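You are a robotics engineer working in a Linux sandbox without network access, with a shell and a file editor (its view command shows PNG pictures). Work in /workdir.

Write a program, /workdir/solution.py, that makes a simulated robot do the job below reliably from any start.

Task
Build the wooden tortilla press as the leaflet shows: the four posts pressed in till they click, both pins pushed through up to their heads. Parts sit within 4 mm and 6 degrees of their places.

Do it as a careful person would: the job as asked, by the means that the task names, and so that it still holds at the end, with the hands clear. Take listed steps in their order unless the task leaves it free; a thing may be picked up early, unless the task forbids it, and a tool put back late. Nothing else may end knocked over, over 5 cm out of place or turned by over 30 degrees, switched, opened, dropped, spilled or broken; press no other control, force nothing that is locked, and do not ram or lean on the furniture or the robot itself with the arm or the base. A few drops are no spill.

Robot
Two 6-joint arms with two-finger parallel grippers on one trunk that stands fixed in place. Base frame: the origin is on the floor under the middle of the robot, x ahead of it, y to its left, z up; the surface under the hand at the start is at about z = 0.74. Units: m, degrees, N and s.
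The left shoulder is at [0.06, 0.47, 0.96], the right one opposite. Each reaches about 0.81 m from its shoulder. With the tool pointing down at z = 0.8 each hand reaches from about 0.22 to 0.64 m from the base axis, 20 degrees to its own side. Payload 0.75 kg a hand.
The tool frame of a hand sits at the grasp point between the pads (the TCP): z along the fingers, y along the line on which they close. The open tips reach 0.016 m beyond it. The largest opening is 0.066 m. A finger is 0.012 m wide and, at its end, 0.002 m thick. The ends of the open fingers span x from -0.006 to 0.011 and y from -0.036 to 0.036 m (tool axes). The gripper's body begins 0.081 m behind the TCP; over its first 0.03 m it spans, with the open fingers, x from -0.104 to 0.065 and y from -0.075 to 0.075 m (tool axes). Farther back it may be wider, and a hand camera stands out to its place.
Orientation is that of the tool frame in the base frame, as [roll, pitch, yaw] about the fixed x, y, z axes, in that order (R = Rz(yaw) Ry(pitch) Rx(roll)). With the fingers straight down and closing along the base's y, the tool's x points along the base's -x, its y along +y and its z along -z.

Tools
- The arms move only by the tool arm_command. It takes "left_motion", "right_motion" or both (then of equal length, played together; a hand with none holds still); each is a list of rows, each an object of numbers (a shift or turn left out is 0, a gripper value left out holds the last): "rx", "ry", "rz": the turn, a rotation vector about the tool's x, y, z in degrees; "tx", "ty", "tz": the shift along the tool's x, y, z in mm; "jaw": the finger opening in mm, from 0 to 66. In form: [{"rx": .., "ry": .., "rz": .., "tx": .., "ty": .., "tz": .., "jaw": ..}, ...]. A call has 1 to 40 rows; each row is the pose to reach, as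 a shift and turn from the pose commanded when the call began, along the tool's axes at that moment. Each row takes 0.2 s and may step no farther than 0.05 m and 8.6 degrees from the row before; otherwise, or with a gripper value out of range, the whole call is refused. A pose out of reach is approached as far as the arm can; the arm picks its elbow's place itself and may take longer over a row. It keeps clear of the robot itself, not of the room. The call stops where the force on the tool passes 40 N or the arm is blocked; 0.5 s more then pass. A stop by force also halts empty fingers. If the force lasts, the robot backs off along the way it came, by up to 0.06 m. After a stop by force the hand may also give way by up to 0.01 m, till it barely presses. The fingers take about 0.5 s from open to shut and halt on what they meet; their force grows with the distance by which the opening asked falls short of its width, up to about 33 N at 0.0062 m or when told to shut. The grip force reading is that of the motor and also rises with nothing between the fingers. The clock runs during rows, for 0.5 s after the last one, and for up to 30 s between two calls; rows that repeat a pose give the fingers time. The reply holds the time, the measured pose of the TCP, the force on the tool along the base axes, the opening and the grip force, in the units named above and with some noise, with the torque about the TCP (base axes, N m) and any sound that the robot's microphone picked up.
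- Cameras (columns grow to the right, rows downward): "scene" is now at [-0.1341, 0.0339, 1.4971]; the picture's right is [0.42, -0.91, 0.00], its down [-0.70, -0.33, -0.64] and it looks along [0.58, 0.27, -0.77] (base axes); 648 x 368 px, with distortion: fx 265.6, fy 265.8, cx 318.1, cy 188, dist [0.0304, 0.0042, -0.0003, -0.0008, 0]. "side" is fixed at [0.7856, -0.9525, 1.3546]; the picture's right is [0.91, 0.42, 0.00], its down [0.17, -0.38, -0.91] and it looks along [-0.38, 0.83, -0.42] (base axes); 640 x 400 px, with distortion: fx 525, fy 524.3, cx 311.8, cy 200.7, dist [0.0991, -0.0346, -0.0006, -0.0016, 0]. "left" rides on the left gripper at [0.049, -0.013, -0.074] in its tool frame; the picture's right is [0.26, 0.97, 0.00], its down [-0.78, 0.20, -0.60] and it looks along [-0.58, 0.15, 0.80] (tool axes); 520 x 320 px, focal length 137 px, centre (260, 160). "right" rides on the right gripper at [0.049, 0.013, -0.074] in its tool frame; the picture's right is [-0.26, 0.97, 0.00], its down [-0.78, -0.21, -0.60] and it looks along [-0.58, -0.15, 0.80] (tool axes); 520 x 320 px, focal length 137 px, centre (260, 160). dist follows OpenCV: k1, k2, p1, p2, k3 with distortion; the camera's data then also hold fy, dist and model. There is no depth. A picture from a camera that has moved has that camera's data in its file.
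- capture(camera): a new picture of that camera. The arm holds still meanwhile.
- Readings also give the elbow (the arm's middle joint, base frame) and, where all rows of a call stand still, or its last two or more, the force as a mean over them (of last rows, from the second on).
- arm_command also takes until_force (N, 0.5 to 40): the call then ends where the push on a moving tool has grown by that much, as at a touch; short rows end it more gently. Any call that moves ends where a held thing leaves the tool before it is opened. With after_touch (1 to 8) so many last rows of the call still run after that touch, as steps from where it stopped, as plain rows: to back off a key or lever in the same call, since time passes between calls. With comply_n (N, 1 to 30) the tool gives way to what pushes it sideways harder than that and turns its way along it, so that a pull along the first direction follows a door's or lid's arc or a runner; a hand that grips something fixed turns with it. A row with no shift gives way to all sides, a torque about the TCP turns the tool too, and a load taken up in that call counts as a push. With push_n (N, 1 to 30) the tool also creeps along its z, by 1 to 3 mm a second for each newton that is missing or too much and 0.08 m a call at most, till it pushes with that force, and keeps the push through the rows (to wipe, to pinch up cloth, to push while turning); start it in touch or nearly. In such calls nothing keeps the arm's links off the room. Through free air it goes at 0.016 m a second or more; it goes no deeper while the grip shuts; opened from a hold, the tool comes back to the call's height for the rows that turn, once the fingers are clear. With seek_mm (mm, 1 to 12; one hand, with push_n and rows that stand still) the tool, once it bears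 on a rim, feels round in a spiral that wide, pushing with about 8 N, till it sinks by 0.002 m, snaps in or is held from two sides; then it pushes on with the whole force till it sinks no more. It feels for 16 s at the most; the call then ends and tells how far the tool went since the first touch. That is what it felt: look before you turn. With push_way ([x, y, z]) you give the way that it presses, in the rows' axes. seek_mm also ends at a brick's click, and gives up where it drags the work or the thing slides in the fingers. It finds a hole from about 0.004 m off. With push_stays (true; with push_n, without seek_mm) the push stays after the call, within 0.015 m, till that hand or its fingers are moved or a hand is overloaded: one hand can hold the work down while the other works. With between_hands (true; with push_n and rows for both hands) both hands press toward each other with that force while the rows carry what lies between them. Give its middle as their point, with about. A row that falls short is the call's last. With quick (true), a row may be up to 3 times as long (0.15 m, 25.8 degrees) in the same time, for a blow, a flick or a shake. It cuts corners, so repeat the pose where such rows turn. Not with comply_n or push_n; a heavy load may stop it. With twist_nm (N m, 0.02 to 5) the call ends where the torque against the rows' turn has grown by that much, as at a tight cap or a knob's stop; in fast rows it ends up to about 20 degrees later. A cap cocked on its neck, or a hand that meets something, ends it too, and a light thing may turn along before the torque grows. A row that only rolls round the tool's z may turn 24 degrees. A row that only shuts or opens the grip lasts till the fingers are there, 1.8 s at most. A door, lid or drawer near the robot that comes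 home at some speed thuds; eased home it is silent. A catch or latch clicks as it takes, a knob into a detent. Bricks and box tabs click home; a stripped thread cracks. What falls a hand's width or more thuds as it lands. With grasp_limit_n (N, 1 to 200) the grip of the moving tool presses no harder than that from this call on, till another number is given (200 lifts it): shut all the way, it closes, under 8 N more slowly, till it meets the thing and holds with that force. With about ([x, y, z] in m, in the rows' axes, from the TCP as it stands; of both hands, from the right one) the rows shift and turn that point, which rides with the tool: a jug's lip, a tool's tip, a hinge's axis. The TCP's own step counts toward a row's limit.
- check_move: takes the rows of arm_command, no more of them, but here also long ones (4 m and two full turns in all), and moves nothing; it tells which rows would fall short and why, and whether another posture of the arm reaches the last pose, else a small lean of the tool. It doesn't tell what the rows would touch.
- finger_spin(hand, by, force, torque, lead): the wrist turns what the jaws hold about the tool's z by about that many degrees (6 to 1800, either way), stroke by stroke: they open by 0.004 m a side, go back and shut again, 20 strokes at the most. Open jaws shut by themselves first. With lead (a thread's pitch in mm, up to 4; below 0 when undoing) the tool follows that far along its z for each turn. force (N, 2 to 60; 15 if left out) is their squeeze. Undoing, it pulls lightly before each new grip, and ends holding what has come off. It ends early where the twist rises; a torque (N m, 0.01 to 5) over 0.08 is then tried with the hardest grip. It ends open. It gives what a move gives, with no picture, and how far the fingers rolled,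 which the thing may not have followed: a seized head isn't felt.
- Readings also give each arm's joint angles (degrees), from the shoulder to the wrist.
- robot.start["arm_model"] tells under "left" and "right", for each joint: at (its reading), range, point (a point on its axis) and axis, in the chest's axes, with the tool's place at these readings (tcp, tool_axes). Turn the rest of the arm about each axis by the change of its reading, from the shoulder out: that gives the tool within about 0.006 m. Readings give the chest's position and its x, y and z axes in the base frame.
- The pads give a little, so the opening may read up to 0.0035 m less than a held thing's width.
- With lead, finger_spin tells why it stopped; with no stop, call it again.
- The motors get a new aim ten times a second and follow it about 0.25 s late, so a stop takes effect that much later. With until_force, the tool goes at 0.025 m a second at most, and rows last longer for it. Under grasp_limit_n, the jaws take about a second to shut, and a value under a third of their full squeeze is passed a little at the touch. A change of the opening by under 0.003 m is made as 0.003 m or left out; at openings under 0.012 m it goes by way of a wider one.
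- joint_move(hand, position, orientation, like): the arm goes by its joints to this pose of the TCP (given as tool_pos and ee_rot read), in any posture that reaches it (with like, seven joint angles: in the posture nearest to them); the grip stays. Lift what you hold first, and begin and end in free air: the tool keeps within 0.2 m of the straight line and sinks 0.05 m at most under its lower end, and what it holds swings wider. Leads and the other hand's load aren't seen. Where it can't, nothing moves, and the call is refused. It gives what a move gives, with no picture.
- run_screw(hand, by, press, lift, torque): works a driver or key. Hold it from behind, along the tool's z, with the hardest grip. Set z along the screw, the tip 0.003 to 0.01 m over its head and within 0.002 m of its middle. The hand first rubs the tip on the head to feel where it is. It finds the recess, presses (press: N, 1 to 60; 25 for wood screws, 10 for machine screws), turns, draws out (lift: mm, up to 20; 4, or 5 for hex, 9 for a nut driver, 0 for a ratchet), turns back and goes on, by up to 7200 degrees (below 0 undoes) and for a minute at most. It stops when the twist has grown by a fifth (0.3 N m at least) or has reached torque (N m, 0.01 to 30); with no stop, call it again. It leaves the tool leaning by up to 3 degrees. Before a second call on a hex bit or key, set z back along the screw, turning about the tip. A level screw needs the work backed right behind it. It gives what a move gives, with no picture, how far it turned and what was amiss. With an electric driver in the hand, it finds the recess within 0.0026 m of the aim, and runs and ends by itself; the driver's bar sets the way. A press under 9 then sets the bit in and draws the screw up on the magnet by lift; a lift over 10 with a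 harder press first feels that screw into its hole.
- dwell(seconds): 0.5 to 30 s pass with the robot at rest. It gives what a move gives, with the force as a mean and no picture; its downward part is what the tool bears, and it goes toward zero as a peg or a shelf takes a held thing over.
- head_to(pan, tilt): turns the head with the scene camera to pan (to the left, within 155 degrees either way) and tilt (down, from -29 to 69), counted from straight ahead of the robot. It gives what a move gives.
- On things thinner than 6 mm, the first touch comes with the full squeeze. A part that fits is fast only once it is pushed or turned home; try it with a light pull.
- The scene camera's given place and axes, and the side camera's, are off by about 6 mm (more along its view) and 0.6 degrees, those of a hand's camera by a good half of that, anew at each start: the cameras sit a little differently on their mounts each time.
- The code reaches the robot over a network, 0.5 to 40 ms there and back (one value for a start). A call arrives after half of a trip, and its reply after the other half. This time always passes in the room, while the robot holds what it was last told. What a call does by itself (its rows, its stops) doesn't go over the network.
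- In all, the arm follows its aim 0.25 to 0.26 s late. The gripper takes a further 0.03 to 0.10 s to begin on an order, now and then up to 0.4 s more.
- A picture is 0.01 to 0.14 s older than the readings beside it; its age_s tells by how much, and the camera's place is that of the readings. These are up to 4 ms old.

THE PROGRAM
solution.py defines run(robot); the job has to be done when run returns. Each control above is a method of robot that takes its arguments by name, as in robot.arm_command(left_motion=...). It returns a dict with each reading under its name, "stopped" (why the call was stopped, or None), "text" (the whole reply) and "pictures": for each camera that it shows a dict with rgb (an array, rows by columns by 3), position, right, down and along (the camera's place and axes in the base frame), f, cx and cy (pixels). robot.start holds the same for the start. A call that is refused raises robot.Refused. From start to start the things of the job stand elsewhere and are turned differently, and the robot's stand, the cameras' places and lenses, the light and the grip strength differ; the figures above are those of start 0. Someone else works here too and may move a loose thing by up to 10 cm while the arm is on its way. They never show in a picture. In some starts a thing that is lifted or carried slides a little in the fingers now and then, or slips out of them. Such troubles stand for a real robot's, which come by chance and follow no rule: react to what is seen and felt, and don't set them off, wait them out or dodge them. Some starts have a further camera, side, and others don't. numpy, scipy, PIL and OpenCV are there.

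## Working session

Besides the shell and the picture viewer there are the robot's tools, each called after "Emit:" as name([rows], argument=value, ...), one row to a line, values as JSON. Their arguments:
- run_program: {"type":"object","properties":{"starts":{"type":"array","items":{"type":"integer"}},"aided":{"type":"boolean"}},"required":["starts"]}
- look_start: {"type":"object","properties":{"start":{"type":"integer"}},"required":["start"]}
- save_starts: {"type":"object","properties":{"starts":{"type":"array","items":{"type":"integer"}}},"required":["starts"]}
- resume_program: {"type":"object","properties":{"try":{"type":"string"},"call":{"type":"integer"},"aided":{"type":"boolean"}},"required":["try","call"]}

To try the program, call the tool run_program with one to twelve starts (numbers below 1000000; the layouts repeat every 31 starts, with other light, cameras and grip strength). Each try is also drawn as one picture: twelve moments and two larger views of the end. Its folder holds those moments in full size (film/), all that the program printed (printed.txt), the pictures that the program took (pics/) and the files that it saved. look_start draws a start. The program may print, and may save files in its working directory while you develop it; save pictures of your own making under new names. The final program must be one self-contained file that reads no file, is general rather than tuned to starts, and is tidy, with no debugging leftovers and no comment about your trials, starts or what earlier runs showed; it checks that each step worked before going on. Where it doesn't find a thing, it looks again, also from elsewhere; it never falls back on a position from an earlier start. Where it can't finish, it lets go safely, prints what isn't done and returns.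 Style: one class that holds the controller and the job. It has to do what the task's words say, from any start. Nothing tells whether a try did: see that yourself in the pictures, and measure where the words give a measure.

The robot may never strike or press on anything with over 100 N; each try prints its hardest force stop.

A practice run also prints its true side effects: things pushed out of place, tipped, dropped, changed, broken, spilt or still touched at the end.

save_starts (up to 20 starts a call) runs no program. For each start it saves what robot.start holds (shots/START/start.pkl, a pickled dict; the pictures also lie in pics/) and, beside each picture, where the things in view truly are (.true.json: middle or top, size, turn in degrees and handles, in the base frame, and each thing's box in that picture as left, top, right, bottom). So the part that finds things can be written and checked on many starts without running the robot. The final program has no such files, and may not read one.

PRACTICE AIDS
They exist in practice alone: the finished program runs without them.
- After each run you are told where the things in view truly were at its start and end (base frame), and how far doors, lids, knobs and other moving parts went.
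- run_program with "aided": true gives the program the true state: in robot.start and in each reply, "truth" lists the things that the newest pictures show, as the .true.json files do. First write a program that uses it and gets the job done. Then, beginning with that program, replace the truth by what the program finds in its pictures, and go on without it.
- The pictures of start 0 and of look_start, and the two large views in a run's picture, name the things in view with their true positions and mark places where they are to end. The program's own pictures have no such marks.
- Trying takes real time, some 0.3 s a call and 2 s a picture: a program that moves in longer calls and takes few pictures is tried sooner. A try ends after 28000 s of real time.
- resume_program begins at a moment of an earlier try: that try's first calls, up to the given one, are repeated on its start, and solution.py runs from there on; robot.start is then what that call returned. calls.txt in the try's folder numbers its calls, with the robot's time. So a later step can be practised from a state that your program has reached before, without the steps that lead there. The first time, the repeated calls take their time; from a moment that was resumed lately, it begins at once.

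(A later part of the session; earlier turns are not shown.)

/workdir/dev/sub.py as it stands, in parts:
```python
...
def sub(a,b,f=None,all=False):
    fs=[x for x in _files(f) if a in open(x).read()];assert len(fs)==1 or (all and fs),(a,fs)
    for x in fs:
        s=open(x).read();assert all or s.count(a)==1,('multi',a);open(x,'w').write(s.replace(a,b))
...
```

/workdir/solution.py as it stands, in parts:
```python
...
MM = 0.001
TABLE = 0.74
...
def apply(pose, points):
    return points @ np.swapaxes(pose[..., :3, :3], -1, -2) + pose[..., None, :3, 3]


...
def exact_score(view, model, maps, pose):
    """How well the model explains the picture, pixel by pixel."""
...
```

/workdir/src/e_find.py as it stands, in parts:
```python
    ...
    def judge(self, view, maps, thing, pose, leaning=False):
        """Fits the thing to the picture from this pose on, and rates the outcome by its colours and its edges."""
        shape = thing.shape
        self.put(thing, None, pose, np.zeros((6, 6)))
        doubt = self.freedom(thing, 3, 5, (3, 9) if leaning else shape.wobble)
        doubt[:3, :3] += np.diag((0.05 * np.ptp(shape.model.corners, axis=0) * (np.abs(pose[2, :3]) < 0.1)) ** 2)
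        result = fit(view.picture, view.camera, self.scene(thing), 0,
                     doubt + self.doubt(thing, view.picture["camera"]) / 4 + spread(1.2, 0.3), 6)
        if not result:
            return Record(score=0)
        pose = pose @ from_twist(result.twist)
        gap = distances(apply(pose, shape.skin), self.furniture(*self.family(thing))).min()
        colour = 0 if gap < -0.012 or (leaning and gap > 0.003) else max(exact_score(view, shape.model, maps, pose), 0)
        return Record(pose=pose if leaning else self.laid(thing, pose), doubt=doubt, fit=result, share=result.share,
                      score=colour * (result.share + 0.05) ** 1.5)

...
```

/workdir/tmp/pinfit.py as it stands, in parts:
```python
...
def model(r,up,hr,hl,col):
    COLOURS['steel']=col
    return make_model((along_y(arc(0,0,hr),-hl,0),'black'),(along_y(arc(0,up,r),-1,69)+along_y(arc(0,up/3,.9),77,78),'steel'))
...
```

```bash
cd /workdir && cat src/hh_drag.py; cat dev/log.py dev/e6.py dev/snap.py dev/truth.py; cat mk mkdev; cat dev/sub.py
```

```text
    # ------------------------------------------------------------ dragging

    def hooks(self, part):
        """Tool poses that set a corner of the shut fingertips into the hole of a post that lies flat."""
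        pose = self.pose(part)
        if part.shape.hole is None or abs(pose[2, 1]) < 0.9:
            return np.zeros((0, 4, 4)), np.zeros(0)
        yaw, roll, pitch = np.array(np.meshgrid(np.arange(0, 360, 20), (-20, 0, 20), (-50, -38, -26, 26, 38, 50))).reshape(3, -1)
        turns = turn(Z, yaw) @ turn(X, roll) @ turn(Y, pitch) @ turn(X, 180)
        mouth = apply(pose, part.shape.hole * Z[None])[0] + (POST_HALF - 1.5) * MM * Z
        corners = TIP - 5 * MM * np.outer(np.sign(turns[:, 2, 0]), X)
        return shift(mouth) @ turns @ shift(-corners), (roll / 25) ** 2 + ((np.abs(pitch) - 38) / 20) ** 2

    def clutches(self, part):
        """Tool poses that take the part between the open fingers, however askew."""
        shape, pose = part.shape, self.pose(part)
        index = np.flatnonzero((angle_between((pose @ shape.grips)[:, :3, 2], -Z) < 60) & (shape.widths < 0.04))
        index = index[np.argsort(shape.weakness[index])][::len(index) // 300 + 1]
        yaw, roll = np.array(np.meshgrid((-30, -15, 0, 15, 30), (-24, -12, 0, 12, 24))).reshape(2, -1)
        skews = shift(TIP - 5 * MM * Z) @ turn(Z, yaw) @ turn(X, roll) @ shift(5 * MM * Z - TIP)
        cost = 1 + shape.weakness[index, None] + (yaw / 22) ** 2 + (roll / 15) ** 2
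        return ((pose @ shape.grips[index])[:, None] @ skews).reshape(-1, 4, 4), cost.ravel()

    def drag_holds(self, part):
        """For each arm, the best hooks and clutches that it can take where the part lies."""
        holds = []
        for (tools, cost), opening, blocks in ((self.hooks(part), 0.0, self.furniture(part)),
                                               (self.clutches(part), WIDEST, self.furniture())):
            for arm in self.arms.values() if len(tools) else ():
                runs, widths = tools[:, None] @ shift(np.outer([0, -0.02, -0.04], Z)), np.full(len(tools), opening - 0.008)
                ways = self.rate(arm, runs, cost, widths, blocks, slice(0, 3), (4 * MM,))
                index = np.argsort(ways.cost)[:min(np.isfinite(ways.cost).sum(), 120)]
                if len(index):
                    holds.append(Record(arm=arm, tools=tools[index], cost=ways.cost[index], opening=opening))
        return holds

    def best_drag_hold(self, part, holds, stride):
        best, blocks = Record(cost=np.inf), self.furniture(part)
        for hold in holds:
            runs = shift(np.outer(np.linspace(0, 1, 5), stride)) @ hold.tools[:, None]
            runs = np.hstack([runs, runs[:, -1:] @ shift(0, 0, -0.04)])
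            ways = self.rate(hold.arm, runs, hold.cost, np.full(len(runs), hold.opening - 0.008), blocks, slice(1, 6),
                             (4 * MM,), 40)
            i = ways.cost.argmin()
            if ways.cost[i] < best.cost:
                best = Record(cost=ways.cost[i], arm=hold.arm, tool=hold.tools[i], opening=hold.opening, bend=ways.bend[i])
        return best

    def drag_routes(self, part):
        """Where one or two straight drags take the part: the cost, the first drag and both together."""
        cell, size = 5 * MM, 64
        points, top = apply(self.pose(part), part.shape.skin), self.middle(part)
        light = [thing for thing in self.known() if thing.parent is None and 0 < thing.shape.mass < 0.034]
        grid = np.stack(np.meshgrid(*[np.arange(-size, size + 1) * cell] * 2, [0], indexing="ij"), -1)[:, :, 0]
        hard, soft = (distances(points + grid[:, :, None], self.furniture(part, *without), 0.012).min(2)
                      for without in (light, ()))
        far = np.min([norm((grid + top - shoulder)[..., :2], axis=2) for shoulder in SHOULDERS.values()], 0)
        toll = 8 + 30 * (1 - hard / 0.012) + 120 * (soft < min(0, soft[size, size]) - MM) + 600 * np.maximum(far - 0.68, 0)
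        edge = ~within([np.minimum(np.maximum(self.table[0] + 0.05, (0.25, -1)), top[:2] - cell), self.table[1]], grid + top)
        toll[(hard < min(hard[size, size], 3 * MM) - MM) | (far > 0.735) | edge] = np.inf
        toll[[0, -1]] = toll[:, [0, -1]] = np.inf
        strides = turn(Z, np.arange(0, 360, 7.5))[:, None, :3, 0] * cell * np.arange(1, 41)[:, None]

        def onward(starts, rays):
            cells = np.clip(np.rint((starts[:, None, None] + rays) / cell).astype(int) + size, 0, 2 * size)
            return (np.cumsum(toll[cells[..., 0], cells[..., 1]], 2) * cell)[:, :, 3::4].reshape(len(starts), -1)

        firsts, cost = strides[:, 3::4].reshape(-1, 3), onward(np.zeros((1, 3)), strides)[0]
        firsts, cost = firsts[np.isfinite(cost)], cost[np.isfinite(cost)]
        if not len(cost):
            return []
        seconds = np.vstack([np.zeros(3), strides[::2, 3::4].reshape(-1, 3)])
        cost = cost[:, None] + np.c_[np.zeros(len(cost)), onward(firsts, strides[::2]) + 1]
        i, j = np.unravel_index(np.argsort(cost, axis=None)[:np.isfinite(cost).sum()], cost.shape)
        ends = firsts[i] + seconds[j]
        kept = np.sort(np.unique(np.rint(ends / 0.025), axis=0, return_index=True)[1])
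        return [Record(part=part, cost=cost[i[k], j[k]], first=firsts[i[k]], whole=ends[k]) for k in kept]

    def plan_drag(self, part, onward, limit):
        """The drag after which the part is handled best, if both together cost less than the limit."""
        least, best, tried = min(cost.min() for cost in onward.values()) + DRAG_COST + 1, None, {}
        holds = self.drag_holds(part) if least < limit else []
        for route in self.drag_routes(part)[:200] if holds else ():
            if route.cost + least > limit:
                break
            key = tuple(route.first)
            route.hold = tried[key] = tried.get(key) or self.best_drag_hold(part, holds, route.first)
            route.cost += route.hold.cost / 3
            if route.cost + least < limit:
                route.cost += DRAG_COST + self.plan_pick(part, onward, shift(route.whole) @ self.pose(part), 120).cost
                best, limit = (route, route.cost) if route.cost < limit else (best, limit)
        return best

    def drag(self, route):
        """Slides the part over the table, by its hole or between the fingers."""
        part, hold = route.part, route.hold
        part.drags += 1
        arm, way, force = hold.arm, unit(route.first), 0 if hold.opening else 3.5
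        hold.grip = inverse(self.pose(part)) @ hold.tool
        self.stand_by(self.other(arm))
        self.travel(arm, self.grip_pose(part, hold, 0.04), hold.bend, WIDEST)
        self.watch(arm, part)
        back = -1.5 * hold.tool[:3, 2] if hold.opening else Z
        self.glide(arm, shift(0.014 * back) @ self.grip_pose(part, hold), jaw=hold.opening)
        self.settle(arm, shift(0.008 * back) @ self.grip_pose(part, hold), 1.1 * MM, way=unit(back))
        self.glide(arm, self.grip_pose(part, hold), 0.2)
        start, part.sure = self.pose(arm), False
        try:
            self.glide(arm, start, 0.3, jaw=0, push=-force * Z)
            for friction in (0.3, 0.6):
                self.glide(arm, shift(route.first) @ start, 0.2, push=force * (friction * way - Z))
                if (self.pose(arm) - start)[:3, 3] @ way > norm(route.first) - 8 * MM:
                    break
        finally:
            part.pose = shift((self.pose(arm) - start)[:3, 3] * [1, 1, 0]) @ part.pose
            self.loosen(part, self.freedom(part, 5, 15))
        self.relax(arm)
        self.set_jaw(arm, hold.opening)
        self.glide(arm, self.pose(arm) @ shift(0, 0, -0.04), 0.3)

class Logged:
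    def __init__(s,robot):
        s.r=robot;s.start=robot.start;s.Refused=robot.Refused;s.n=0;s.t=robot.start.get('time',0);s.f=open('log.txt','w');s.calls=[];s.truth=[];s.last=robot.start
    def say(s,*a): print('%3d %5.0f'%(s.n,s.t),*a,file=s.f,flush=True)
    def __getattr__(s,name):
        def call(**kw):
            try: r=getattr(s.r,name)(**kw)
            except s.Refused as e: s.say('   !! refused',name,e);raise
            s.n+=1;s.t=r.get('time',s.t)
            if name=='capture': s.truth=r.get('truth') or []
            else: s.last=r
            s.calls.append((s.n,name,kw,{k:v for k,v in r.items() if k!='pictures'}))
            snd=[l for l in r['text'].split('\n') if any(w in l.lower() for w in('sound','heard','click','thud','note','seek','felt'))]
            if r.get('stopped') or snd: s.say('   !!',name,r.get('stopped'),snd)
            return r
        return call
def _nm(x): return getattr(x,'side',None) or getattr(x,'name',None) or getattr(x,'kind',None) or getattr(getattr(x,'arm',0),'side',None) or ''
def trace(cls,*names):
    for n in names:
        def wrap(f,n=n):
            def g(self,*a,**k):
                self.robot.say(n,*map(_nm,a))
                return f(self,*a,**k)
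            return g
        setattr(cls,n,wrap(getattr(cls,n)))
def timed(cls,*names):
    for n in names:
        def wrap(f,n=n):
            def g(self,*a,**k):
                t=time.process_time();r=f(self,*a,**k);t=time.process_time()-t
                if t>3: self.robot.say('     cpu',n,'%.1f'%t)
                return r
            return g
        setattr(cls,n,wrap(getattr(cls,n)))
class Dev(PressBuilder):
    def __init__(s,robot):
        s.snaps={};s.tops={};s.res=[];PressBuilder.__init__(s,Logged(robot));s.say=s.robot.say
    def err(s,t): return '[%.0fmm %.0fd]'%truth_error(s,t,s.robot.truth) if s.robot.truth else ''
    def photograph(s,name):
        p=PressBuilder.photograph(s,name);s.snaps[s.robot.n]=(state(s),[],name);return p
    def study(s,picture,focus=()):
        name=[k for k,c in s.cameras.items() if c is picture['camera']][0]
        s.snaps[s.robot.n]=(state(s),[i for i,t in enumerate(s.things) if among(t,focus)],name)
        s.res=[];PressBuilder.study(s,picture,focus);s.say('  look',name,' '.join(s.res))
    def sight(s,picture,thing,in_focus,guess=None):
        r=PressBuilder.sight(s,picture,thing,in_focus,guess)
        if in_focus or (r and r.count>40 and not thing.seen): s.res.append('%s%s:%s'%('*' if in_focus else '',thing.kind.replace(' ','_'),'%.2f/%d'%(r.share,r.count)+('(%.1fmm %.1fd)'%(norm(r.twist[:3])*1e3,np.degrees(norm(r.twist[3:]))) if in_focus else '') if r else 'none')+(s.err(thing) if not thing.seen else ''))
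        return r
    def detect(s,picture,thing,near=None):
        r=PressBuilder.detect(s,picture,thing,near);s.say('  detect',thing.kind,'%.2f'%r,s.middle(thing)*1e3 if r else '',s.err(thing) if r else '');return r
    def settle(s,arm,tool,tolerance=1.0*MM,point=TIP,tries=4,way=np.zeros(3)):
        n=s.robot.n;r=PressBuilder.settle(s,arm,tool,tolerance,point,tries,way);m=inverse(tool)@s.pose(arm)
        if s.robot.n-n>=tries and norm(apply(m,point[None])-point)>2*tolerance: s.say('  settle',s.robot.n-n,'calls miss',(apply(m,point[None])-point)[0]*1e3,np.degrees(to_twist(m)[3:]))
        return r
    def close_on(s,arm,part,hold):
        s.say('  close: miss',to_twist(inverse(hold.grip)@s.relative(arm,part)[0])*[1e3,1e3,1e3,57,57,57],'grip at',hold.grip[:3,3]*1e3,'z',hold.grip[:3,2].round(1),'w',hold.width,'cost %.1f'%hold.cost)
        PressBuilder.close_on(s,arm,part,hold);s.say('  closed %.1f'%(arm.opening*1e3),s.robot.last[arm.side+'_grip_force'])
    def drag(s,route):
        s.say('drag',route.part.kind,route.hold.arm.side,'clutch' if route.hold.opening else 'hook','from',s.middle(route.part)*1e3,'by',route.first*1e3,'whole',route.whole*1e3,'cost %.1f'%route.cost)
        PressBuilder.drag(s,route);s.say('  dragged to',s.middle(route.part)*1e3)
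    def where(s,step,part):
        like=s.likeness(step,part)[0]
        return 'off %s rot %s'%(s.offset(step,part)*1e3,np.degrees(to_twist(step.place@like@inverse(s.relative(part,s.host(step))[0]))[3:])*-1)
    def true_where(s,step,part):
        B=[t for t in s.robot.truth if t['name']=='press base'];T=[t for t in s.robot.truth if NAMES.get(t['name'])==part.kind]
        if not B or not T: return ''
        T=min(T,key=lambda t:norm(t['centre']-s.middle(part)));P=truth_poses(B[0])[1][0]
        return 'mid est %s true %s yaw %.0f tilt %.0f base %s %s'%(apply(s.relative(part,s.base)[0],part.shape.model.middle[None])[0]*1e3,apply(inverse(P),np.array([T['centre']]))[0]*1e3,(T['yaw']-B[0]['yaw']+90)%180-90,T['tilt'],B[0]['centre'][:2],B[0]['yaw'])
    def advance(s,job,back,force=0.0,aside=np.zeros(3),straight=True):
        PressBuilder.advance(s,job,back,force,aside,straight);a=job.arm
        s.say('  adv to %.0f F%.0f:'%(back*1e3,force),s.where(job.step,job.part),'F',s.pose(s.base)[:3,:3].T@a.force,'w %.1f'%(a.opening*1e3))
    def observe(s,job):
        PressBuilder.observe(s,job);s.say('    ',s.true_where(job.step,job.part))
    def appraise(s,step,part):
        try: PressBuilder.appraise(s,step,part)
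        finally: s.say('appraised',step.name,part.done,s.where(step,part),s.true_where(step,part))
    def attempt(s,step,troubled):
        s.tops[s.robot.n]=(state(s),str(troubled or ''));s.dump();s.say('ATTEMPT',step.name)
        r=PressBuilder.attempt(s,step,troubled)
        if r: s.say('SETBACK',r,'@',' > '.join(f.name for f in traceback.extract_tb(r.__traceback__) if f.name not in('g','attempt')))
        return r
    def dump(s):
        pickle.dump(dict(calls=s.robot.calls,snaps=s.snaps,tops=s.tops,lenses={k:{a:b for a,b in p.items() if a!='float'} for k,p in s.lenses.items()}),open('log.pkl','wb'))
def resumed(robot):
    """a Dev at the ATTEMPT call of the run named in tmp/resume.txt (or in tmp/resume_<time>.txt), or None"""
    if 'arm_model' in robot.start and robot.start.get('time',1)==0: return None
    best=None
    for line in open('/workdir/tmp/resume.txt').read().strip().split('\n'):
        run,n=line.split();n=int(n);L=pickle.load(open(f'/workdir/runs/{run}/log.pkl','rb'));c=[c[3] for c in L['calls'] if c[0]<=n and 'time' in c[3]][-1]
        d=abs(c['time']-robot.start.get('time',c['time']))
        if not best or d<best[0]: best=(d,run,n,L)
    d,run,n,L=best
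    st=pickle.load(open('/workdir/shots/0/start.pkl','rb'));st['pictures']=L['lenses']
    b=Dev(Record(start=st,Refused=robot.Refused));b.robot.r=robot;restore(b,L['tops'][n][0] if n in L['tops'] else L['snaps'][n][0]);b.robot.n=n
    b.robot.calls=[c for c in L['calls'] if c[0]<=n];b.robot.last=[c[3] for c in b.robot.calls if c[1]!='capture'][-1];b.robot.truth=robot.start.get('truth',[])
    b.robot.first=L['tops'][n][1] if n in L['tops'] else ''
    b.say('resumed',run,n,d);return b

trace(PressBuilder,'pick','hand_over','approach','enter','press','lower','slide','regrip','set_down','recover','locate','confirm','take_stock','calibrate','finish','release','withdraw')
timed(PressBuilder,'plan_drag','onward','plan_pick','plan_handover','detect','study','inspect','set_down')
def run(robot):
    b=resumed(robot)
    try:
        if b and b.robot.first:
            try: b.recover()
            except Setback as e: b.say('SETBACK in first recover',e)
        b=b or Dev(robot);b.build();b.say('END',[s.name for s in b.left_to_do()])
    except Exception: b.say('CRASH',traceback.format_exc());print('CRASH')
    b.dump()

import pickle,time,traceback,copy,io,zlib
np.set_printoptions(suppress=True,precision=1,linewidth=220)
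def state(b):
    ids={id(v):('shape',k) for k,v in SHAPES.items()};ids.update({id(s):('step',s.name) for s in STEPS})
    class P(pickle.Pickler):
        def persistent_id(s,o): return ids.get(id(o))
    d={k:v for k,v in vars(b).items() if k not in('robot','lenses','snaps','say','res','tops')};d['covariance']=np.triu(d['covariance']).astype(np.float32)
    f=io.BytesIO();P(f).dump(d);return zlib.compress(f.getvalue(),1)
def restore(b,S):
    class U(pickle.Unpickler):
        def persistent_load(s,p): return SHAPES[p[1]] if p[0]=='shape' else [x for x in STEPS if x.name==p[1]][0]
    d=U(io.BytesIO(zlib.decompress(S))).load();c=d['covariance'].astype(float);d['covariance']=c+np.triu(c,1).T
    for a in d['arms'].values():
        for k,v in vars(b.arms[a.side]).items(): vars(a).setdefault(k,v)
    for t,u in zip(d['things'],b.things):
        for k,v in vars(u).items(): vars(t).setdefault(k,v)
    vars(b).update(d)

NAMES={'press base':'base','top plate':'plate','pressure block':'block','press lever':'lever','steel pin':'pin','short post':'short post','tall post':'tall post','slotted board':'board','pin rest':'rest','leaflet':'leaflet'}
def truth_poses(t):
    k=NAMES[t['name']];m=SHAPES[k].model;out=[]
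    tl=t['tilt'] if k!='pin' else 0
    for ax,sg in (((X,1),(X,-1),(Y,1),(Y,-1)) if tl>3 else ((X,0),)):
        R=turn(Z,t['yaw'])@turn(ax,sg*tl)
        mid=m.middle if k!='leaflet' else np.array([0,0,.133])
        out.append(shift(np.array(t['centre'])-R[:3,:3]@mid)@R)
    return k,out
def level_cov(pose,mid,mm,deg):
    A=adjoint(inverse(pose)@shift(apply(pose,mid[None])[0]));return A@spread(mm,deg)@A.T
def init_truth(b,truth,pics):
    uniq={}
    for t in truth: uniq[(t['name'],tuple(t['centre']))]=t
    for t in uniq.values():
        if t['name'] not in NAMES: continue
        k,P=truth_poses(t)
        if k!='block' or t['tilt']==90: P=[p for p in P if abs(apply(p,SHAPES[k].model.corners)[:,2].min()-t['foot_top_z'][0])<.004] or P
        th=[x for x in b.things if x.kind==k and not x.found][0];th.found=True;th.alts=P;th.done=False
        b.put(th,None,P[0],level_cov(P[0],SHAPES[k].model.middle,(2,2,.4),(.3,.3,1.5) if k in('base','board','plate','leaflet') else (1.5,1.5,2)))
    for n,p in pics.items():
        if n!='scene': continue
        p=dict(p,camera=b.cameras[n]);p['camera'].parent.pose=stated_pose(p)
        for th in b.known():
            if len(th.alts)>1:
                sc=[]
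                for a in th.alts:
                    th.pose=a;r=fit(p,b.pose(p['camera']),b.scene(th),0,b.doubt(th,p['camera']));sc.append(r.share*min(r.count,30) if r else 0)
                th.sc=getattr(th,'sc',0)+np.array(sc);th.pose=th.alts[int(np.argmax(th.sc))]
                b.put(th,None,th.pose,level_cov(th.pose,th.shape.model.middle,(2,2,.4),(1.5,1.5,2)))
def truth_error(b,th,truth,pose=None):
    """(mm, deg) from the nearest true thing of its kind, symmetry allowed"""
    P=b.pose(th) if pose is None else pose;best=(999,999);mid=th.shape.model.middle[None] if th.kind!='leaflet' else np.array([[0,0,.133]])
    for t in truth:
        if NAMES.get(t['name'])!=th.kind: continue
        d=norm(apply(P,mid)[0]-t['centre'])*1e3
        a=min(np.degrees(norm(to_twist(inverse(Q@S)@P)[3:])) for Q in truth_poses(t)[1] for S in (th.shape.symmetries if th.kind!='rest' else turn(Z,np.array([0,180]))))
        if d+a<sum(best): best=(d,a)
    return best
#!/bin/bash
# ./mk [dev files...] : builds solution.py
cd /workdir; cat $(ls src/*.py | LC_ALL=C sort) "$@" > solution.py
#!/bin/bash
cd /workdir; ./mk dev/truth.py dev/snap.py dev/log.py ${1:-dev/e6.py}
import re,glob
def _files(f): return [('/workdir/'+f)] if f else sorted(glob.glob('/workdir/src/*.py'))
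def sub(a,b,f=None,all=False):
    fs=[x for x in _files(f) if a in open(x).read()];assert len(fs)==1 or (all and fs),(a,fs)
    for x in fs:
        s=open(x).read();assert all or s.count(a)==1,('multi',a);open(x,'w').write(s.replace(a,b))
def redef(name,new,f=None):
    """replace a method or function by name"""
    fs=[x for x in _files(f) if re.search(r'^(    )?def '+name+r'\(',open(x).read(),re.M)];assert len(fs)==1,(name,fs)
    s=open(fs[0]).read()
    m=re.search(r'^    def '+name+r'\(.*?(?=^    (def |@|# ---)|^\S|\Z)',s,re.S|re.M) or re.search(r'^def '+name+r'\(.*?(?=^[^\s]|\Z)',s,re.S|re.M)
    old=m.group(0);tail=old[len(old.rstrip('\n')):]
    open(fs[0],'w').write(s[:m.start()]+(new.strip('\n')+tail if new.strip() else '')+s[m.end():])
```

```bash
cd /workdir && cat > tmp/ed.py <<'EOF'
from sub import *
sub('''        colour = 0 if gap < -0.012 or (leaning and gap > 0.003) else max(exact_score(view, shape.model, maps, pose), 0)
''','''        sunk = TABLE - apply(pose, shape.model.corners)[:, 2].min()
        unlikely = gap < -0.012 or (leaning and (gap > 3 * MM or sunk > 2.5 * MM))
        colour = 0 if unlikely else max(exact_score(view, shape.model, maps, pose), 0)
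''')
EOF
./py tmp/ed.py && ./mkdev && ./py dev/lint.py solution.py | grep -v 'unused local'; free -m
```

```text
               total        used        free      shared  buff/cache   available
Mem:            3984         309        3749          13         100        3675
Swap:              0           0           0
Traceback (most recent call last):
  File "/workdir/tmp/ed.py", line 1, in <module>
    from sub import *
ModuleNotFoundError: No module named 'sub'
```

```bash
cd /workdir && cat py; sed -i 's/^from sub import/from dev.sub import/' tmp/ed.py; ./py tmp/ed.py && ./mkdev && ./py dev/lint.py solution.py | grep -v 'unused local'; grep -n "sunk" solution.py
```

```text
#!/bin/bash
OMP_NUM_THREADS=1 OPENBLAS_NUM_THREADS=1 PYTHONPATH=$PYTHONPATH:/workdir exec python3 "$@"
unused global GIVE
unused global OFFSETS
unused global init_truth
self attrs undefined set()
methods unused {'__getattr__'}
fields unused set()
1196:        sunk = TABLE - apply(pose, shape.model.corners)[:, 2].min()
1197:        unlikely = gap < -0.012 or (leaning and (gap > 3 * MM or sunk > 2.5 * MM))
```

Emit:
run_program(starts=[21,2,10,6,17,20,11,4,3,9,12,13], aided=true)

```text
start 21: the program ran to its end; ended at 860 s after 577 calls; force stops 0; side effects: none; picture: runs/019_start21/film.png
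truly, at the start (base frame, m): press base middle [0.44, 0.2, 0.751], turned -90.0 degrees; top plate middle [0.403, 0.487, 0.763], turned 77.0 degrees; pressure block middle [0.575, -0.185, 0.759], turned -9.0 degrees; press lever middle [0.584, 0.292, 0.752], turned 80.0 degrees; steel pin middle [0.283, -0.051, 0.764], turned -87.0 degrees; steel pin middle [0.287, -0.122, 0.764], turned -87.0 degrees; short post middle [0.312, 0.276, 0.747], turned -80.0 degrees; short post middle [0.604, -0.006, 0.747], turned -117.0 degrees; tall post middle [0.604, 0.094, 0.747], turned -5.0 degrees; tall post middle [0.615, -0.08, 0.747], turned -9.0 degrees; pin rest middle [0.29, -0.086, 0.752], turned -87.0 degrees; slotted board middle [0.487, -0.071, 0.75], turned -89.0 degrees
truly, at the end (base frame, m): press base middle [0.441, 0.2, 0.751], turned -89.0 degrees; top plate middle [0.441, 0.215, 0.785], turned -89.0 degrees; pressure block middle [0.441, 0.199, 0.813], turned -89.0 degrees; press lever middle [0.44, 0.209, 0.841], turned -89.0 degrees; steel pin middle [0.44, 0.301, 0.793], turned -89.0 degrees; steel pin middle [0.441, 0.098, 0.842], turned -90.0 degrees; short post middle [0.416, 0.301, 0.777], turned -88.0 degrees; short post middle [0.463, 0.302, 0.777], turned 92.0 degrees; tall post middle [0.466, 0.099, 0.802], turned -89.0 degrees; tall post middle [0.419, 0.098, 0.802], turned 91.0 degrees
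The tortilla press is built.

start 2: the program ran to its end; ended at 773 s after 542 calls; force stops 0; side effects: none; picture: runs/019_start2/film.png
truly, at the start (base frame, m): press base middle [0.334, 0.203, 0.751], turned -90.0 degrees; top plate middle [0.28, 0.506, 0.763], turned -98.0 degrees; pressure block middle [0.509, 0.143, 0.757], turned -77.0 degrees; press lever middle [0.445, 0.536, 0.752], turned -108.0 degrees; steel pin middle [0.266, -0.006, 0.764], turned -96.0 degrees; steel pin middle [0.258, -0.078, 0.764], turned -96.0 degrees; short post middle [0.502, 0.237, 0.747], turned -83.0 degrees; short post middle [0.565, -0.09, 0.747], turned 13.0 degrees; tall post middle [0.276, -0.182, 0.747], turned -132.0 degrees; tall post middle [0.418, 0.047, 0.747], turned 83.0 degrees; slotted board middle [0.42, -0.09, 0.75], turned -90.0 degrees; pin rest middle [0.267, -0.043, 0.752], turned -96.0 degrees; leaflet middle [0.685, 0.2, 0.873], turned -97.0 degrees
truly, at the end (base frame, m): press base middle [0.372, 0.196, 0.751], turned -103.0 degrees; top plate middle [0.375, 0.211, 0.785], turned -103.0 degrees; pressure block middle [0.372, 0.196, 0.813], turned -103.0 degrees; press lever middle [0.373, 0.205, 0.841], turned -103.0 degrees; steel pin middle [0.395, 0.295, 0.793], turned -103.0 degrees; steel pin middle [0.347, 0.097, 0.841], turned -103.0 degrees; short post middle [0.418, 0.289, 0.777], turned 77.0 degrees; short post middle [0.372, 0.3, 0.777], turned -103.0 degrees; tall post middle [0.325, 0.103, 0.802], turned 77.0 degrees; tall post middle [0.371, 0.092, 0.802], turned 77.0 degrees
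The tortilla press is built.

start 10: the program ran to its end; ended at 917 s after 689 calls; force stops 0; side effects: none; picture: runs/019_start10/film.png
truly, at the start (base frame, m): press base middle [0.437, 0.165, 0.751], turned 5.0 degrees; top plate middle [0.427, 0.447, 0.763], turned -91.0 degrees; pressure block middle [0.559, 0.027, 0.757], turned 174.0 degrees; press lever middle [0.642, 0.44, 0.752], turned 115.0 degrees; steel pin middle [0.272, -0.173, 0.764], turned -87.0 degrees; steel pin middle [0.276, -0.245, 0.764], turned -87.0 degrees; short post middle [0.439, -0.048, 0.747], turned -48.0 degrees; short post middle [0.241, 0.057, 0.747], turned -58.0 degrees; tall post middle [0.346, -0.052, 0.747], turned -146.0 degrees; tall post middle [0.445, -0.004, 0.747], turned 116.0 degrees; pin rest middle [0.279, -0.209, 0.752], turned -87.0 degrees; slotted board middle [0.47, -0.19, 0.75], turned -90.0 degrees; leaflet middle [0.734, 0.072, 0.873], turned -86.0 degrees
truly, at the end (base frame, m): press base middle [0.409, 0.275, 0.751], turned 21.0 degrees; top plate middle [0.394, 0.268, 0.785], turned 22.0 degrees; pressure block middle [0.409, 0.274, 0.813], turned -158.0 degrees; press lever middle [0.4, 0.27, 0.841], turned 22.0 degrees; steel pin middle [0.318, 0.227, 0.793], turned 22.0 degrees; steel pin middle [0.503, 0.312, 0.842], turned -158.0 degrees; short post middle [0.306, 0.259, 0.777], turned 22.0 degrees; short post middle [0.323, 0.216, 0.777], turned 23.0 degrees; tall post middle [0.512, 0.29, 0.802], turned 22.0 degrees; tall post middle [0.494, 0.334, 0.802], turned -158.0 degrees
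The tortilla press is built.

start 6: the program ran to its end; ended at 901 s after 626 calls; force stops 0; side effects: none; picture: runs/019_start6/film.png
truly, at the start (base frame, m): press base middle [0.446, 0.178, 0.751], turned 90.0 degrees; top plate middle [0.368, 0.468, 0.763], turned -107.0 degrees; pressure block middle [0.583, 0.038, 0.757], turned -91.0 degrees; press lever middle [0.631, 0.412, 0.752], turned -146.0 degrees; steel pin middle [0.282, -0.064, 0.764], turned -86.0 degrees; steel pin middle [0.287, -0.136, 0.764], turned -86.0 degrees; short post middle [0.28, 0.171, 0.747], turned 26.0 degrees; short post middle [0.616, -0.112, 0.747], turned 175.0 degrees; tall post middle [0.614, 0.145, 0.747], turned 171.0 degrees; tall post middle [0.38, -0.228, 0.747], turned 162.0 degrees; pin rest middle [0.29, -0.1, 0.752], turned -86.0 degrees; slotted board middle [0.52, -0.14, 0.75], turned -90.0 degrees
truly, at the end (base frame, m): press base middle [0.312, 0.212, 0.751], turned 98.0 degrees; top plate middle [0.315, 0.196, 0.785], turned 98.0 degrees; pressure block middle [0.313, 0.212, 0.813], turned -82.0 degrees; press lever middle [0.315, 0.203, 0.841], turned 99.0 degrees; steel pin middle [0.328, 0.112, 0.793], turned 99.0 degrees; steel pin middle [0.299, 0.312, 0.841], turned 98.0 degrees; short post middle [0.35, 0.115, 0.777], turned -82.0 degrees; short post middle [0.303, 0.108, 0.777], turned 98.0 degrees; tall post middle [0.275, 0.309, 0.802], turned 99.0 degrees; tall post middle [0.321, 0.316, 0.802], turned 98.0 degrees
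The tortilla press is built.

start 17: the program ran to its end; ended at 738 s after 500 calls; force stops 0; side effects: none; picture: runs/019_start17/film.png
truly, at the start (base frame, m): press base middle [0.429, 0.159, 0.751], turned 144.0 degrees; top plate middle [0.355, 0.458, 0.763], turned -103.0 degrees; pressure block middle [0.655, -0.21, 0.757], turned 111.0 degrees; press lever middle [0.674, 0.498, 0.752], turned -24.0 degrees; steel pin middle [0.331, -0.091, 0.764], turned -75.0 degrees; steel pin middle [0.35, -0.16, 0.764], turned -75.0 degrees; short post middle [0.442, -0.074, 0.747], turned 178.0 degrees; short post middle [0.608, -0.089, 0.747], turned -17.0 degrees; tall post middle [0.387, -0.309, 0.747], turned 113.0 degrees; tall post middle [0.373, -0.208, 0.755], turned 114.0 degrees; pin rest middle [0.345, -0.124, 0.752], turned -75.0 degrees; slotted board middle [0.52, -0.14, 0.75], turned -90.0 degrees
truly, at the end (base frame, m): press base middle [0.423, 0.156, 0.751], turned 145.0 degrees; top plate middle [0.435, 0.146, 0.785], turned 145.0 degrees; pressure block middle [0.422, 0.155, 0.813], turned -35.0 degrees; press lever middle [0.429, 0.15, 0.841], turned 145.0 degrees; steel pin middle [0.506, 0.099, 0.793], turned 144.0 degrees; steel pin middle [0.34, 0.215, 0.841], turned 145.0 degrees; short post middle [0.519, 0.117, 0.777], turned 144.0 degrees; short post middle [0.492, 0.078, 0.777], turned 144.0 degrees; tall post middle [0.353, 0.234, 0.802], turned 145.0 degrees; tall post middle [0.326, 0.195, 0.802], turned -35.0 degrees
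The tortilla press is built.

start 20: the program ran to its end; ended at 885 s after 611 calls; force stops 0; side effects: none; picture: runs/019_start20/film.png
truly, at the start (base frame, m): press base middle [0.471, 0.28, 0.751], turned 9.0 degrees; top plate middle [0.382, 0.558, 0.763], turned -83.0 degrees; pressure block middle [0.44, -0.108, 0.76], turned -7.0 degrees; press lever middle [0.546, 0.666, 0.752], turned 100.0 degrees; steel pin middle [0.33, -0.019, 0.764], turned -106.0 degrees; steel pin middle [0.311, -0.088, 0.764], turned -106.0 degrees; short post middle [0.532, 0.114, 0.747], turned 177.0 degrees; short post middle [0.368, 0.095, 0.747], turned -101.0 degrees; tall post middle [0.331, 0.133, 0.747], turned 79.0 degrees; tall post middle [0.6, 0.117, 0.747], turned 132.0 degrees; pin rest middle [0.325, -0.055, 0.752], turned -106.0 degrees; slotted board middle [0.52, -0.04, 0.75], turned -90.0 degrees; leaflet middle [0.784, 0.261, 0.873], turned -88.0 degrees
truly, at the end (base frame, m): press base middle [0.469, 0.317, 0.751], turned 19.0 degrees; top plate middle [0.455, 0.312, 0.785], turned 19.0 degrees; pressure block middle [0.47, 0.317, 0.813], turned -161.0 degrees; press lever middle [0.461, 0.313, 0.841], turned 20.0 degrees; steel pin middle [0.374, 0.282, 0.792], turned 19.0 degrees; steel pin middle [0.566, 0.35, 0.842], turned 19.0 degrees; short post middle [0.366, 0.306, 0.777], turned -161.0 degrees; short post middle [0.381, 0.262, 0.777], turned 20.0 degrees; tall post middle [0.573, 0.329, 0.802], turned 18.0 degrees; tall post middle [0.557, 0.373, 0.802], turned -161.0 degrees
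The tortilla press is built.

start 11: the program ran to its end; ended at 689 s after 477 calls; force stops 0; side effects: none; picture: runs/019_start11/film.png
truly, at the start (base frame, m): press base middle [0.344, 0.134, 0.751], turned -91.0 degrees; top plate middle [0.332, 0.505, 0.763], turned 111.0 degrees; pressure block middle [0.367, -0.284, 0.755], turned -65.0 degrees; press lever middle [0.573, 0.285, 0.752], turned -87.0 degrees; steel pin middle [0.253, -0.108, 0.764], turned -66.0 degrees; steel pin middle [0.281, -0.174, 0.764], turned -66.0 degrees; short post middle [0.51, 0.076, 0.747], turned 93.0 degrees; short post middle [0.62, -0.283, 0.747], turned 46.0 degrees; tall post middle [0.596, -0.177, 0.747], turned -161.0 degrees; tall post middle [0.282, -0.286, 0.747], turned -68.0 degrees; slotted board middle [0.47, -0.19, 0.75], turned -90.0 degrees; pin rest middle [0.272, -0.139, 0.752], turned -66.0 degrees
truly, at the end (base frame, m): press base middle [0.346, 0.135, 0.751], turned -90.0 degrees; top plate middle [0.346, 0.15, 0.785], turned -90.0 degrees; pressure block middle [0.346, 0.134, 0.813], turned 90.0 degrees; press lever middle [0.346, 0.144, 0.841], turned -90.0 degrees; steel pin middle [0.346, 0.236, 0.793], turned -90.0 degrees; steel pin middle [0.345, 0.033, 0.841], turned -90.0 degrees; short post middle [0.369, 0.236, 0.777], turned -90.0 degrees; short post middle [0.322, 0.236, 0.777], turned 90.0 degrees; tall post middle [0.369, 0.033, 0.802], turned -89.0 degrees; tall post middle [0.322, 0.033, 0.802], turned 90.0 degrees
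The tortilla press is built.

start 4: the program ran to its end; ended at 772 s after 550 calls; force stops 0; side effects: none; picture: runs/019_start4/film.png
truly, at the start (base frame, m): press base middle [0.4, 0.055, 0.751], turned -90.0 degrees; top plate middle [0.377, 0.414, 0.763], turned 175.0 degrees; pressure block middle [0.7, -0.331, 0.757], turned 146.0 degrees; press lever middle [0.615, 0.356, 0.752], turned 64.0 degrees; steel pin middle [0.285, -0.172, 0.764], turned -95.0 degrees; steel pin middle [0.279, -0.244, 0.764], turned -95.0 degrees; short post middle [0.584, 0.147, 0.747], turned 136.0 degrees; short post middle [0.579, -0.385, 0.747], turned -102.0 degrees; tall post middle [0.405, -0.374, 0.747], turned -24.0 degrees; tall post middle [0.433, -0.207, 0.747], turned 3.0 degrees; slotted board middle [0.52, -0.24, 0.75], turned -90.0 degrees; pin rest middle [0.287, -0.209, 0.752], turned -95.0 degrees; leaflet middle [0.743, -0.025, 0.873], turned -94.0 degrees
truly, at the end (base frame, m): press base middle [0.444, 0.054, 0.751], turned -93.0 degrees; top plate middle [0.444, 0.069, 0.785], turned -93.0 degrees; pressure block middle [0.443, 0.053, 0.813], turned -93.0 degrees; press lever middle [0.444, 0.063, 0.841], turned -93.0 degrees; steel pin middle [0.448, 0.155, 0.793], turned -93.0 degrees; steel pin middle [0.438, -0.047, 0.842], turned -93.0 degrees; short post middle [0.473, 0.154, 0.777], turned 87.0 degrees; short post middle [0.426, 0.157, 0.777], turned 87.0 degrees; tall post middle [0.414, -0.046, 0.802], turned -92.0 degrees; tall post middle [0.461, -0.049, 0.802], turned -93.0 degrees
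The tortilla press is built.

start 3: the program ran to its end; ended at 855 s after 600 calls; force stops 0; side effects: none; picture: runs/019_start3/film.png
truly, at the start (base frame, m): press base middle [0.31, 0.132, 0.751], turned -95.0 degrees; top plate middle [0.322, 0.435, 0.763], turned 11.0 degrees; pressure block middle [0.276, -0.287, 0.757], turned -12.0 degrees; press lever middle [0.545, 0.386, 0.752], turned 58.0 degrees; steel pin middle [0.249, -0.069, 0.764], turned -73.0 degrees; steel pin middle [0.27, -0.137, 0.764], turned -73.0 degrees; short post middle [0.492, 0.196, 0.747], turned -50.0 degrees; short post middle [0.514, 0.063, 0.747], turned 4.0 degrees; tall post middle [0.513, -0.146, 0.747], turned -177.0 degrees; tall post middle [0.401, -0.308, 0.747], turned -87.0 degrees; slotted board middle [0.42, -0.14, 0.75], turned -90.0 degrees; pin rest middle [0.265, -0.101, 0.752], turned -73.0 degrees; leaflet middle [0.673, 0.029, 0.873], turned -96.0 degrees
truly, at the end (base frame, m): press base middle [0.309, 0.133, 0.751], turned -95.0 degrees; top plate middle [0.311, 0.148, 0.785], turned -95.0 degrees; pressure block middle [0.31, 0.133, 0.813], turned -95.0 degrees; press lever middle [0.309, 0.142, 0.841], turned -94.0 degrees; steel pin middle [0.318, 0.234, 0.792], turned -95.0 degrees; steel pin middle [0.3, 0.032, 0.842], turned -95.0 degrees; short post middle [0.294, 0.236, 0.777], turned 86.0 degrees; short post middle [0.341, 0.232, 0.777], turned 85.0 degrees; tall post middle [0.324, 0.03, 0.802], turned 85.0 degrees; tall post middle [0.277, 0.034, 0.802], turned -95.0 degrees
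The tortilla press is built.

start 9: the program ran to its end; ended at 720 s after 502 calls; force stops 0; side effects: none; picture: runs/019_start9/film.png
truly, at the start (base frame, m): press base middle [0.376, 0.224, 0.751], turned 159.0 degrees; top plate middle [0.317, 0.514, 0.763], turned -91.0 degrees; pressure block middle [0.287, -0.203, 0.757], turned 45.0 degrees; press lever middle [0.614, 0.476, 0.752], turned 104.0 degrees; steel pin middle [0.278, -0.027, 0.764], turned -106.0 degrees; steel pin middle [0.259, -0.096, 0.764], turned -106.0 degrees; short post middle [0.384, -0.085, 0.747], turned 3.0 degrees; short post middle [0.426, -0.254, 0.747], turned 147.0 degrees; tall post middle [0.559, 0.034, 0.747], turned -180.0 degrees; tall post middle [0.49, 0.051, 0.747], turned 113.0 degrees; pin rest middle [0.273, -0.062, 0.752], turned -106.0 degrees; slotted board middle [0.47, -0.09, 0.75], turned -90.0 degrees; leaflet middle [0.72, 0.095, 0.873], turned -81.0 degrees
truly, at the end (base frame, m): press base middle [0.372, 0.22, 0.751], turned 160.0 degrees; top plate middle [0.387, 0.213, 0.785], turned 160.0 degrees; pressure block middle [0.372, 0.219, 0.813], turned 161.0 degrees; press lever middle [0.381, 0.217, 0.841], turned 161.0 degrees; steel pin middle [0.468, 0.185, 0.792], turned 160.0 degrees; steel pin middle [0.277, 0.255, 0.842], turned 160.0 degrees; short post middle [0.46, 0.163, 0.777], turned 160.0 degrees; short post middle [0.476, 0.207, 0.777], turned 160.0 degrees; tall post middle [0.269, 0.232, 0.802], turned -19.0 degrees; tall post middle [0.285, 0.276, 0.802], turned 160.0 degrees
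The tortilla press is built.

start 12: the program ran to its end; ended at 761 s after 529 calls; force stops 0; side effects: none; picture: runs/019_start12/film.png
truly, at the start (base frame, m): press base middle [0.343, 0.104, 0.751], turned -87.0 degrees; top plate middle [0.33, 0.453, 0.763], turned -8.0 degrees; pressure block middle [0.338, -0.339, 0.757], turned 129.0 degrees; press lever middle [0.502, 0.362, 0.752], turned -93.0 degrees; steel pin middle [0.339, -0.097, 0.764], turned -89.0 degrees; steel pin middle [0.34, -0.168, 0.764], turned -89.0 degrees; short post middle [0.595, -0.15, 0.747], turned -129.0 degrees; short post middle [0.672, -0.187, 0.747], turned -89.0 degrees; tall post middle [0.53, 0.174, 0.747], turned 132.0 degrees; tall post middle [0.281, -0.225, 0.747], turned -122.0 degrees; pin rest middle [0.344, -0.132, 0.752], turned -89.0 degrees; slotted board middle [0.47, -0.19, 0.75], turned -90.0 degrees; leaflet middle [0.736, 0.123, 0.873], turned -82.0 degrees
truly, at the end (base frame, m): press base middle [0.344, 0.105, 0.751], turned -87.0 degrees; top plate middle [0.342, 0.12, 0.785], turned -88.0 degrees; pressure block middle [0.343, 0.104, 0.813], turned -88.0 degrees; press lever middle [0.344, 0.114, 0.841], turned -87.0 degrees; steel pin middle [0.349, 0.004, 0.841], turned -87.0 degrees; steel pin middle [0.339, 0.206, 0.793], turned -87.0 degrees; short post middle [0.316, 0.205, 0.777], turned 93.0 degrees; short post middle [0.363, 0.208, 0.777], turned -88.0 degrees; tall post middle [0.326, 0.002, 0.802], turned -87.0 degrees; tall post middle [0.373, 0.005, 0.802], turned -87.0 degrees
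The tortilla press is built.

start 13: the program ran to its end; ended at 615 s after 443 calls; force stops 0; side effects: none; picture: runs/019_start13/film.png
truly, at the start (base frame, m): press base middle [0.412, 0.281, 0.751], turned 173.0 degrees; top plate middle [0.365, 0.552, 0.763], turned 108.0 degrees; pressure block middle [0.384, -0.042, 0.757], turned -94.0 degrees; press lever middle [0.549, 0.567, 0.752], turned -85.0 degrees; steel pin middle [0.305, 0.066, 0.764], turned -90.0 degrees; steel pin middle [0.305, -0.006, 0.764], turned -90.0 degrees; short post middle [0.274, -0.094, 0.747], turned -122.0 degrees; short post middle [0.588, -0.082, 0.747], turned 156.0 degrees; tall post middle [0.352, 0.143, 0.747], turned 66.0 degrees; tall post middle [0.367, -0.173, 0.747], turned 164.0 degrees; pin rest middle [0.31, 0.03, 0.752], turned -90.0 degrees; slotted board middle [0.47, 0.01, 0.75], turned -90.0 degrees; leaflet middle [0.719, 0.322, 0.873], turned -92.0 degrees
truly, at the end (base frame, m): press base middle [0.412, 0.279, 0.751], turned 174.0 degrees; top plate middle [0.428, 0.277, 0.785], turned 174.0 degrees; pressure block middle [0.412, 0.279, 0.813], turned 174.0 degrees; press lever middle [0.421, 0.279, 0.841], turned 175.0 degrees; steel pin middle [0.513, 0.268, 0.793], turned 174.0 degrees; steel pin middle [0.311, 0.291, 0.841], turned 174.0 degrees; short post middle [0.515, 0.292, 0.777], turned 174.0 degrees; short post middle [0.51, 0.245, 0.777], turned 174.0 degrees; tall post middle [0.308, 0.267, 0.802], turned 175.0 degrees; tall post middle [0.313, 0.314, 0.802], turned 174.0 degrees
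The tortilla press is built.
```

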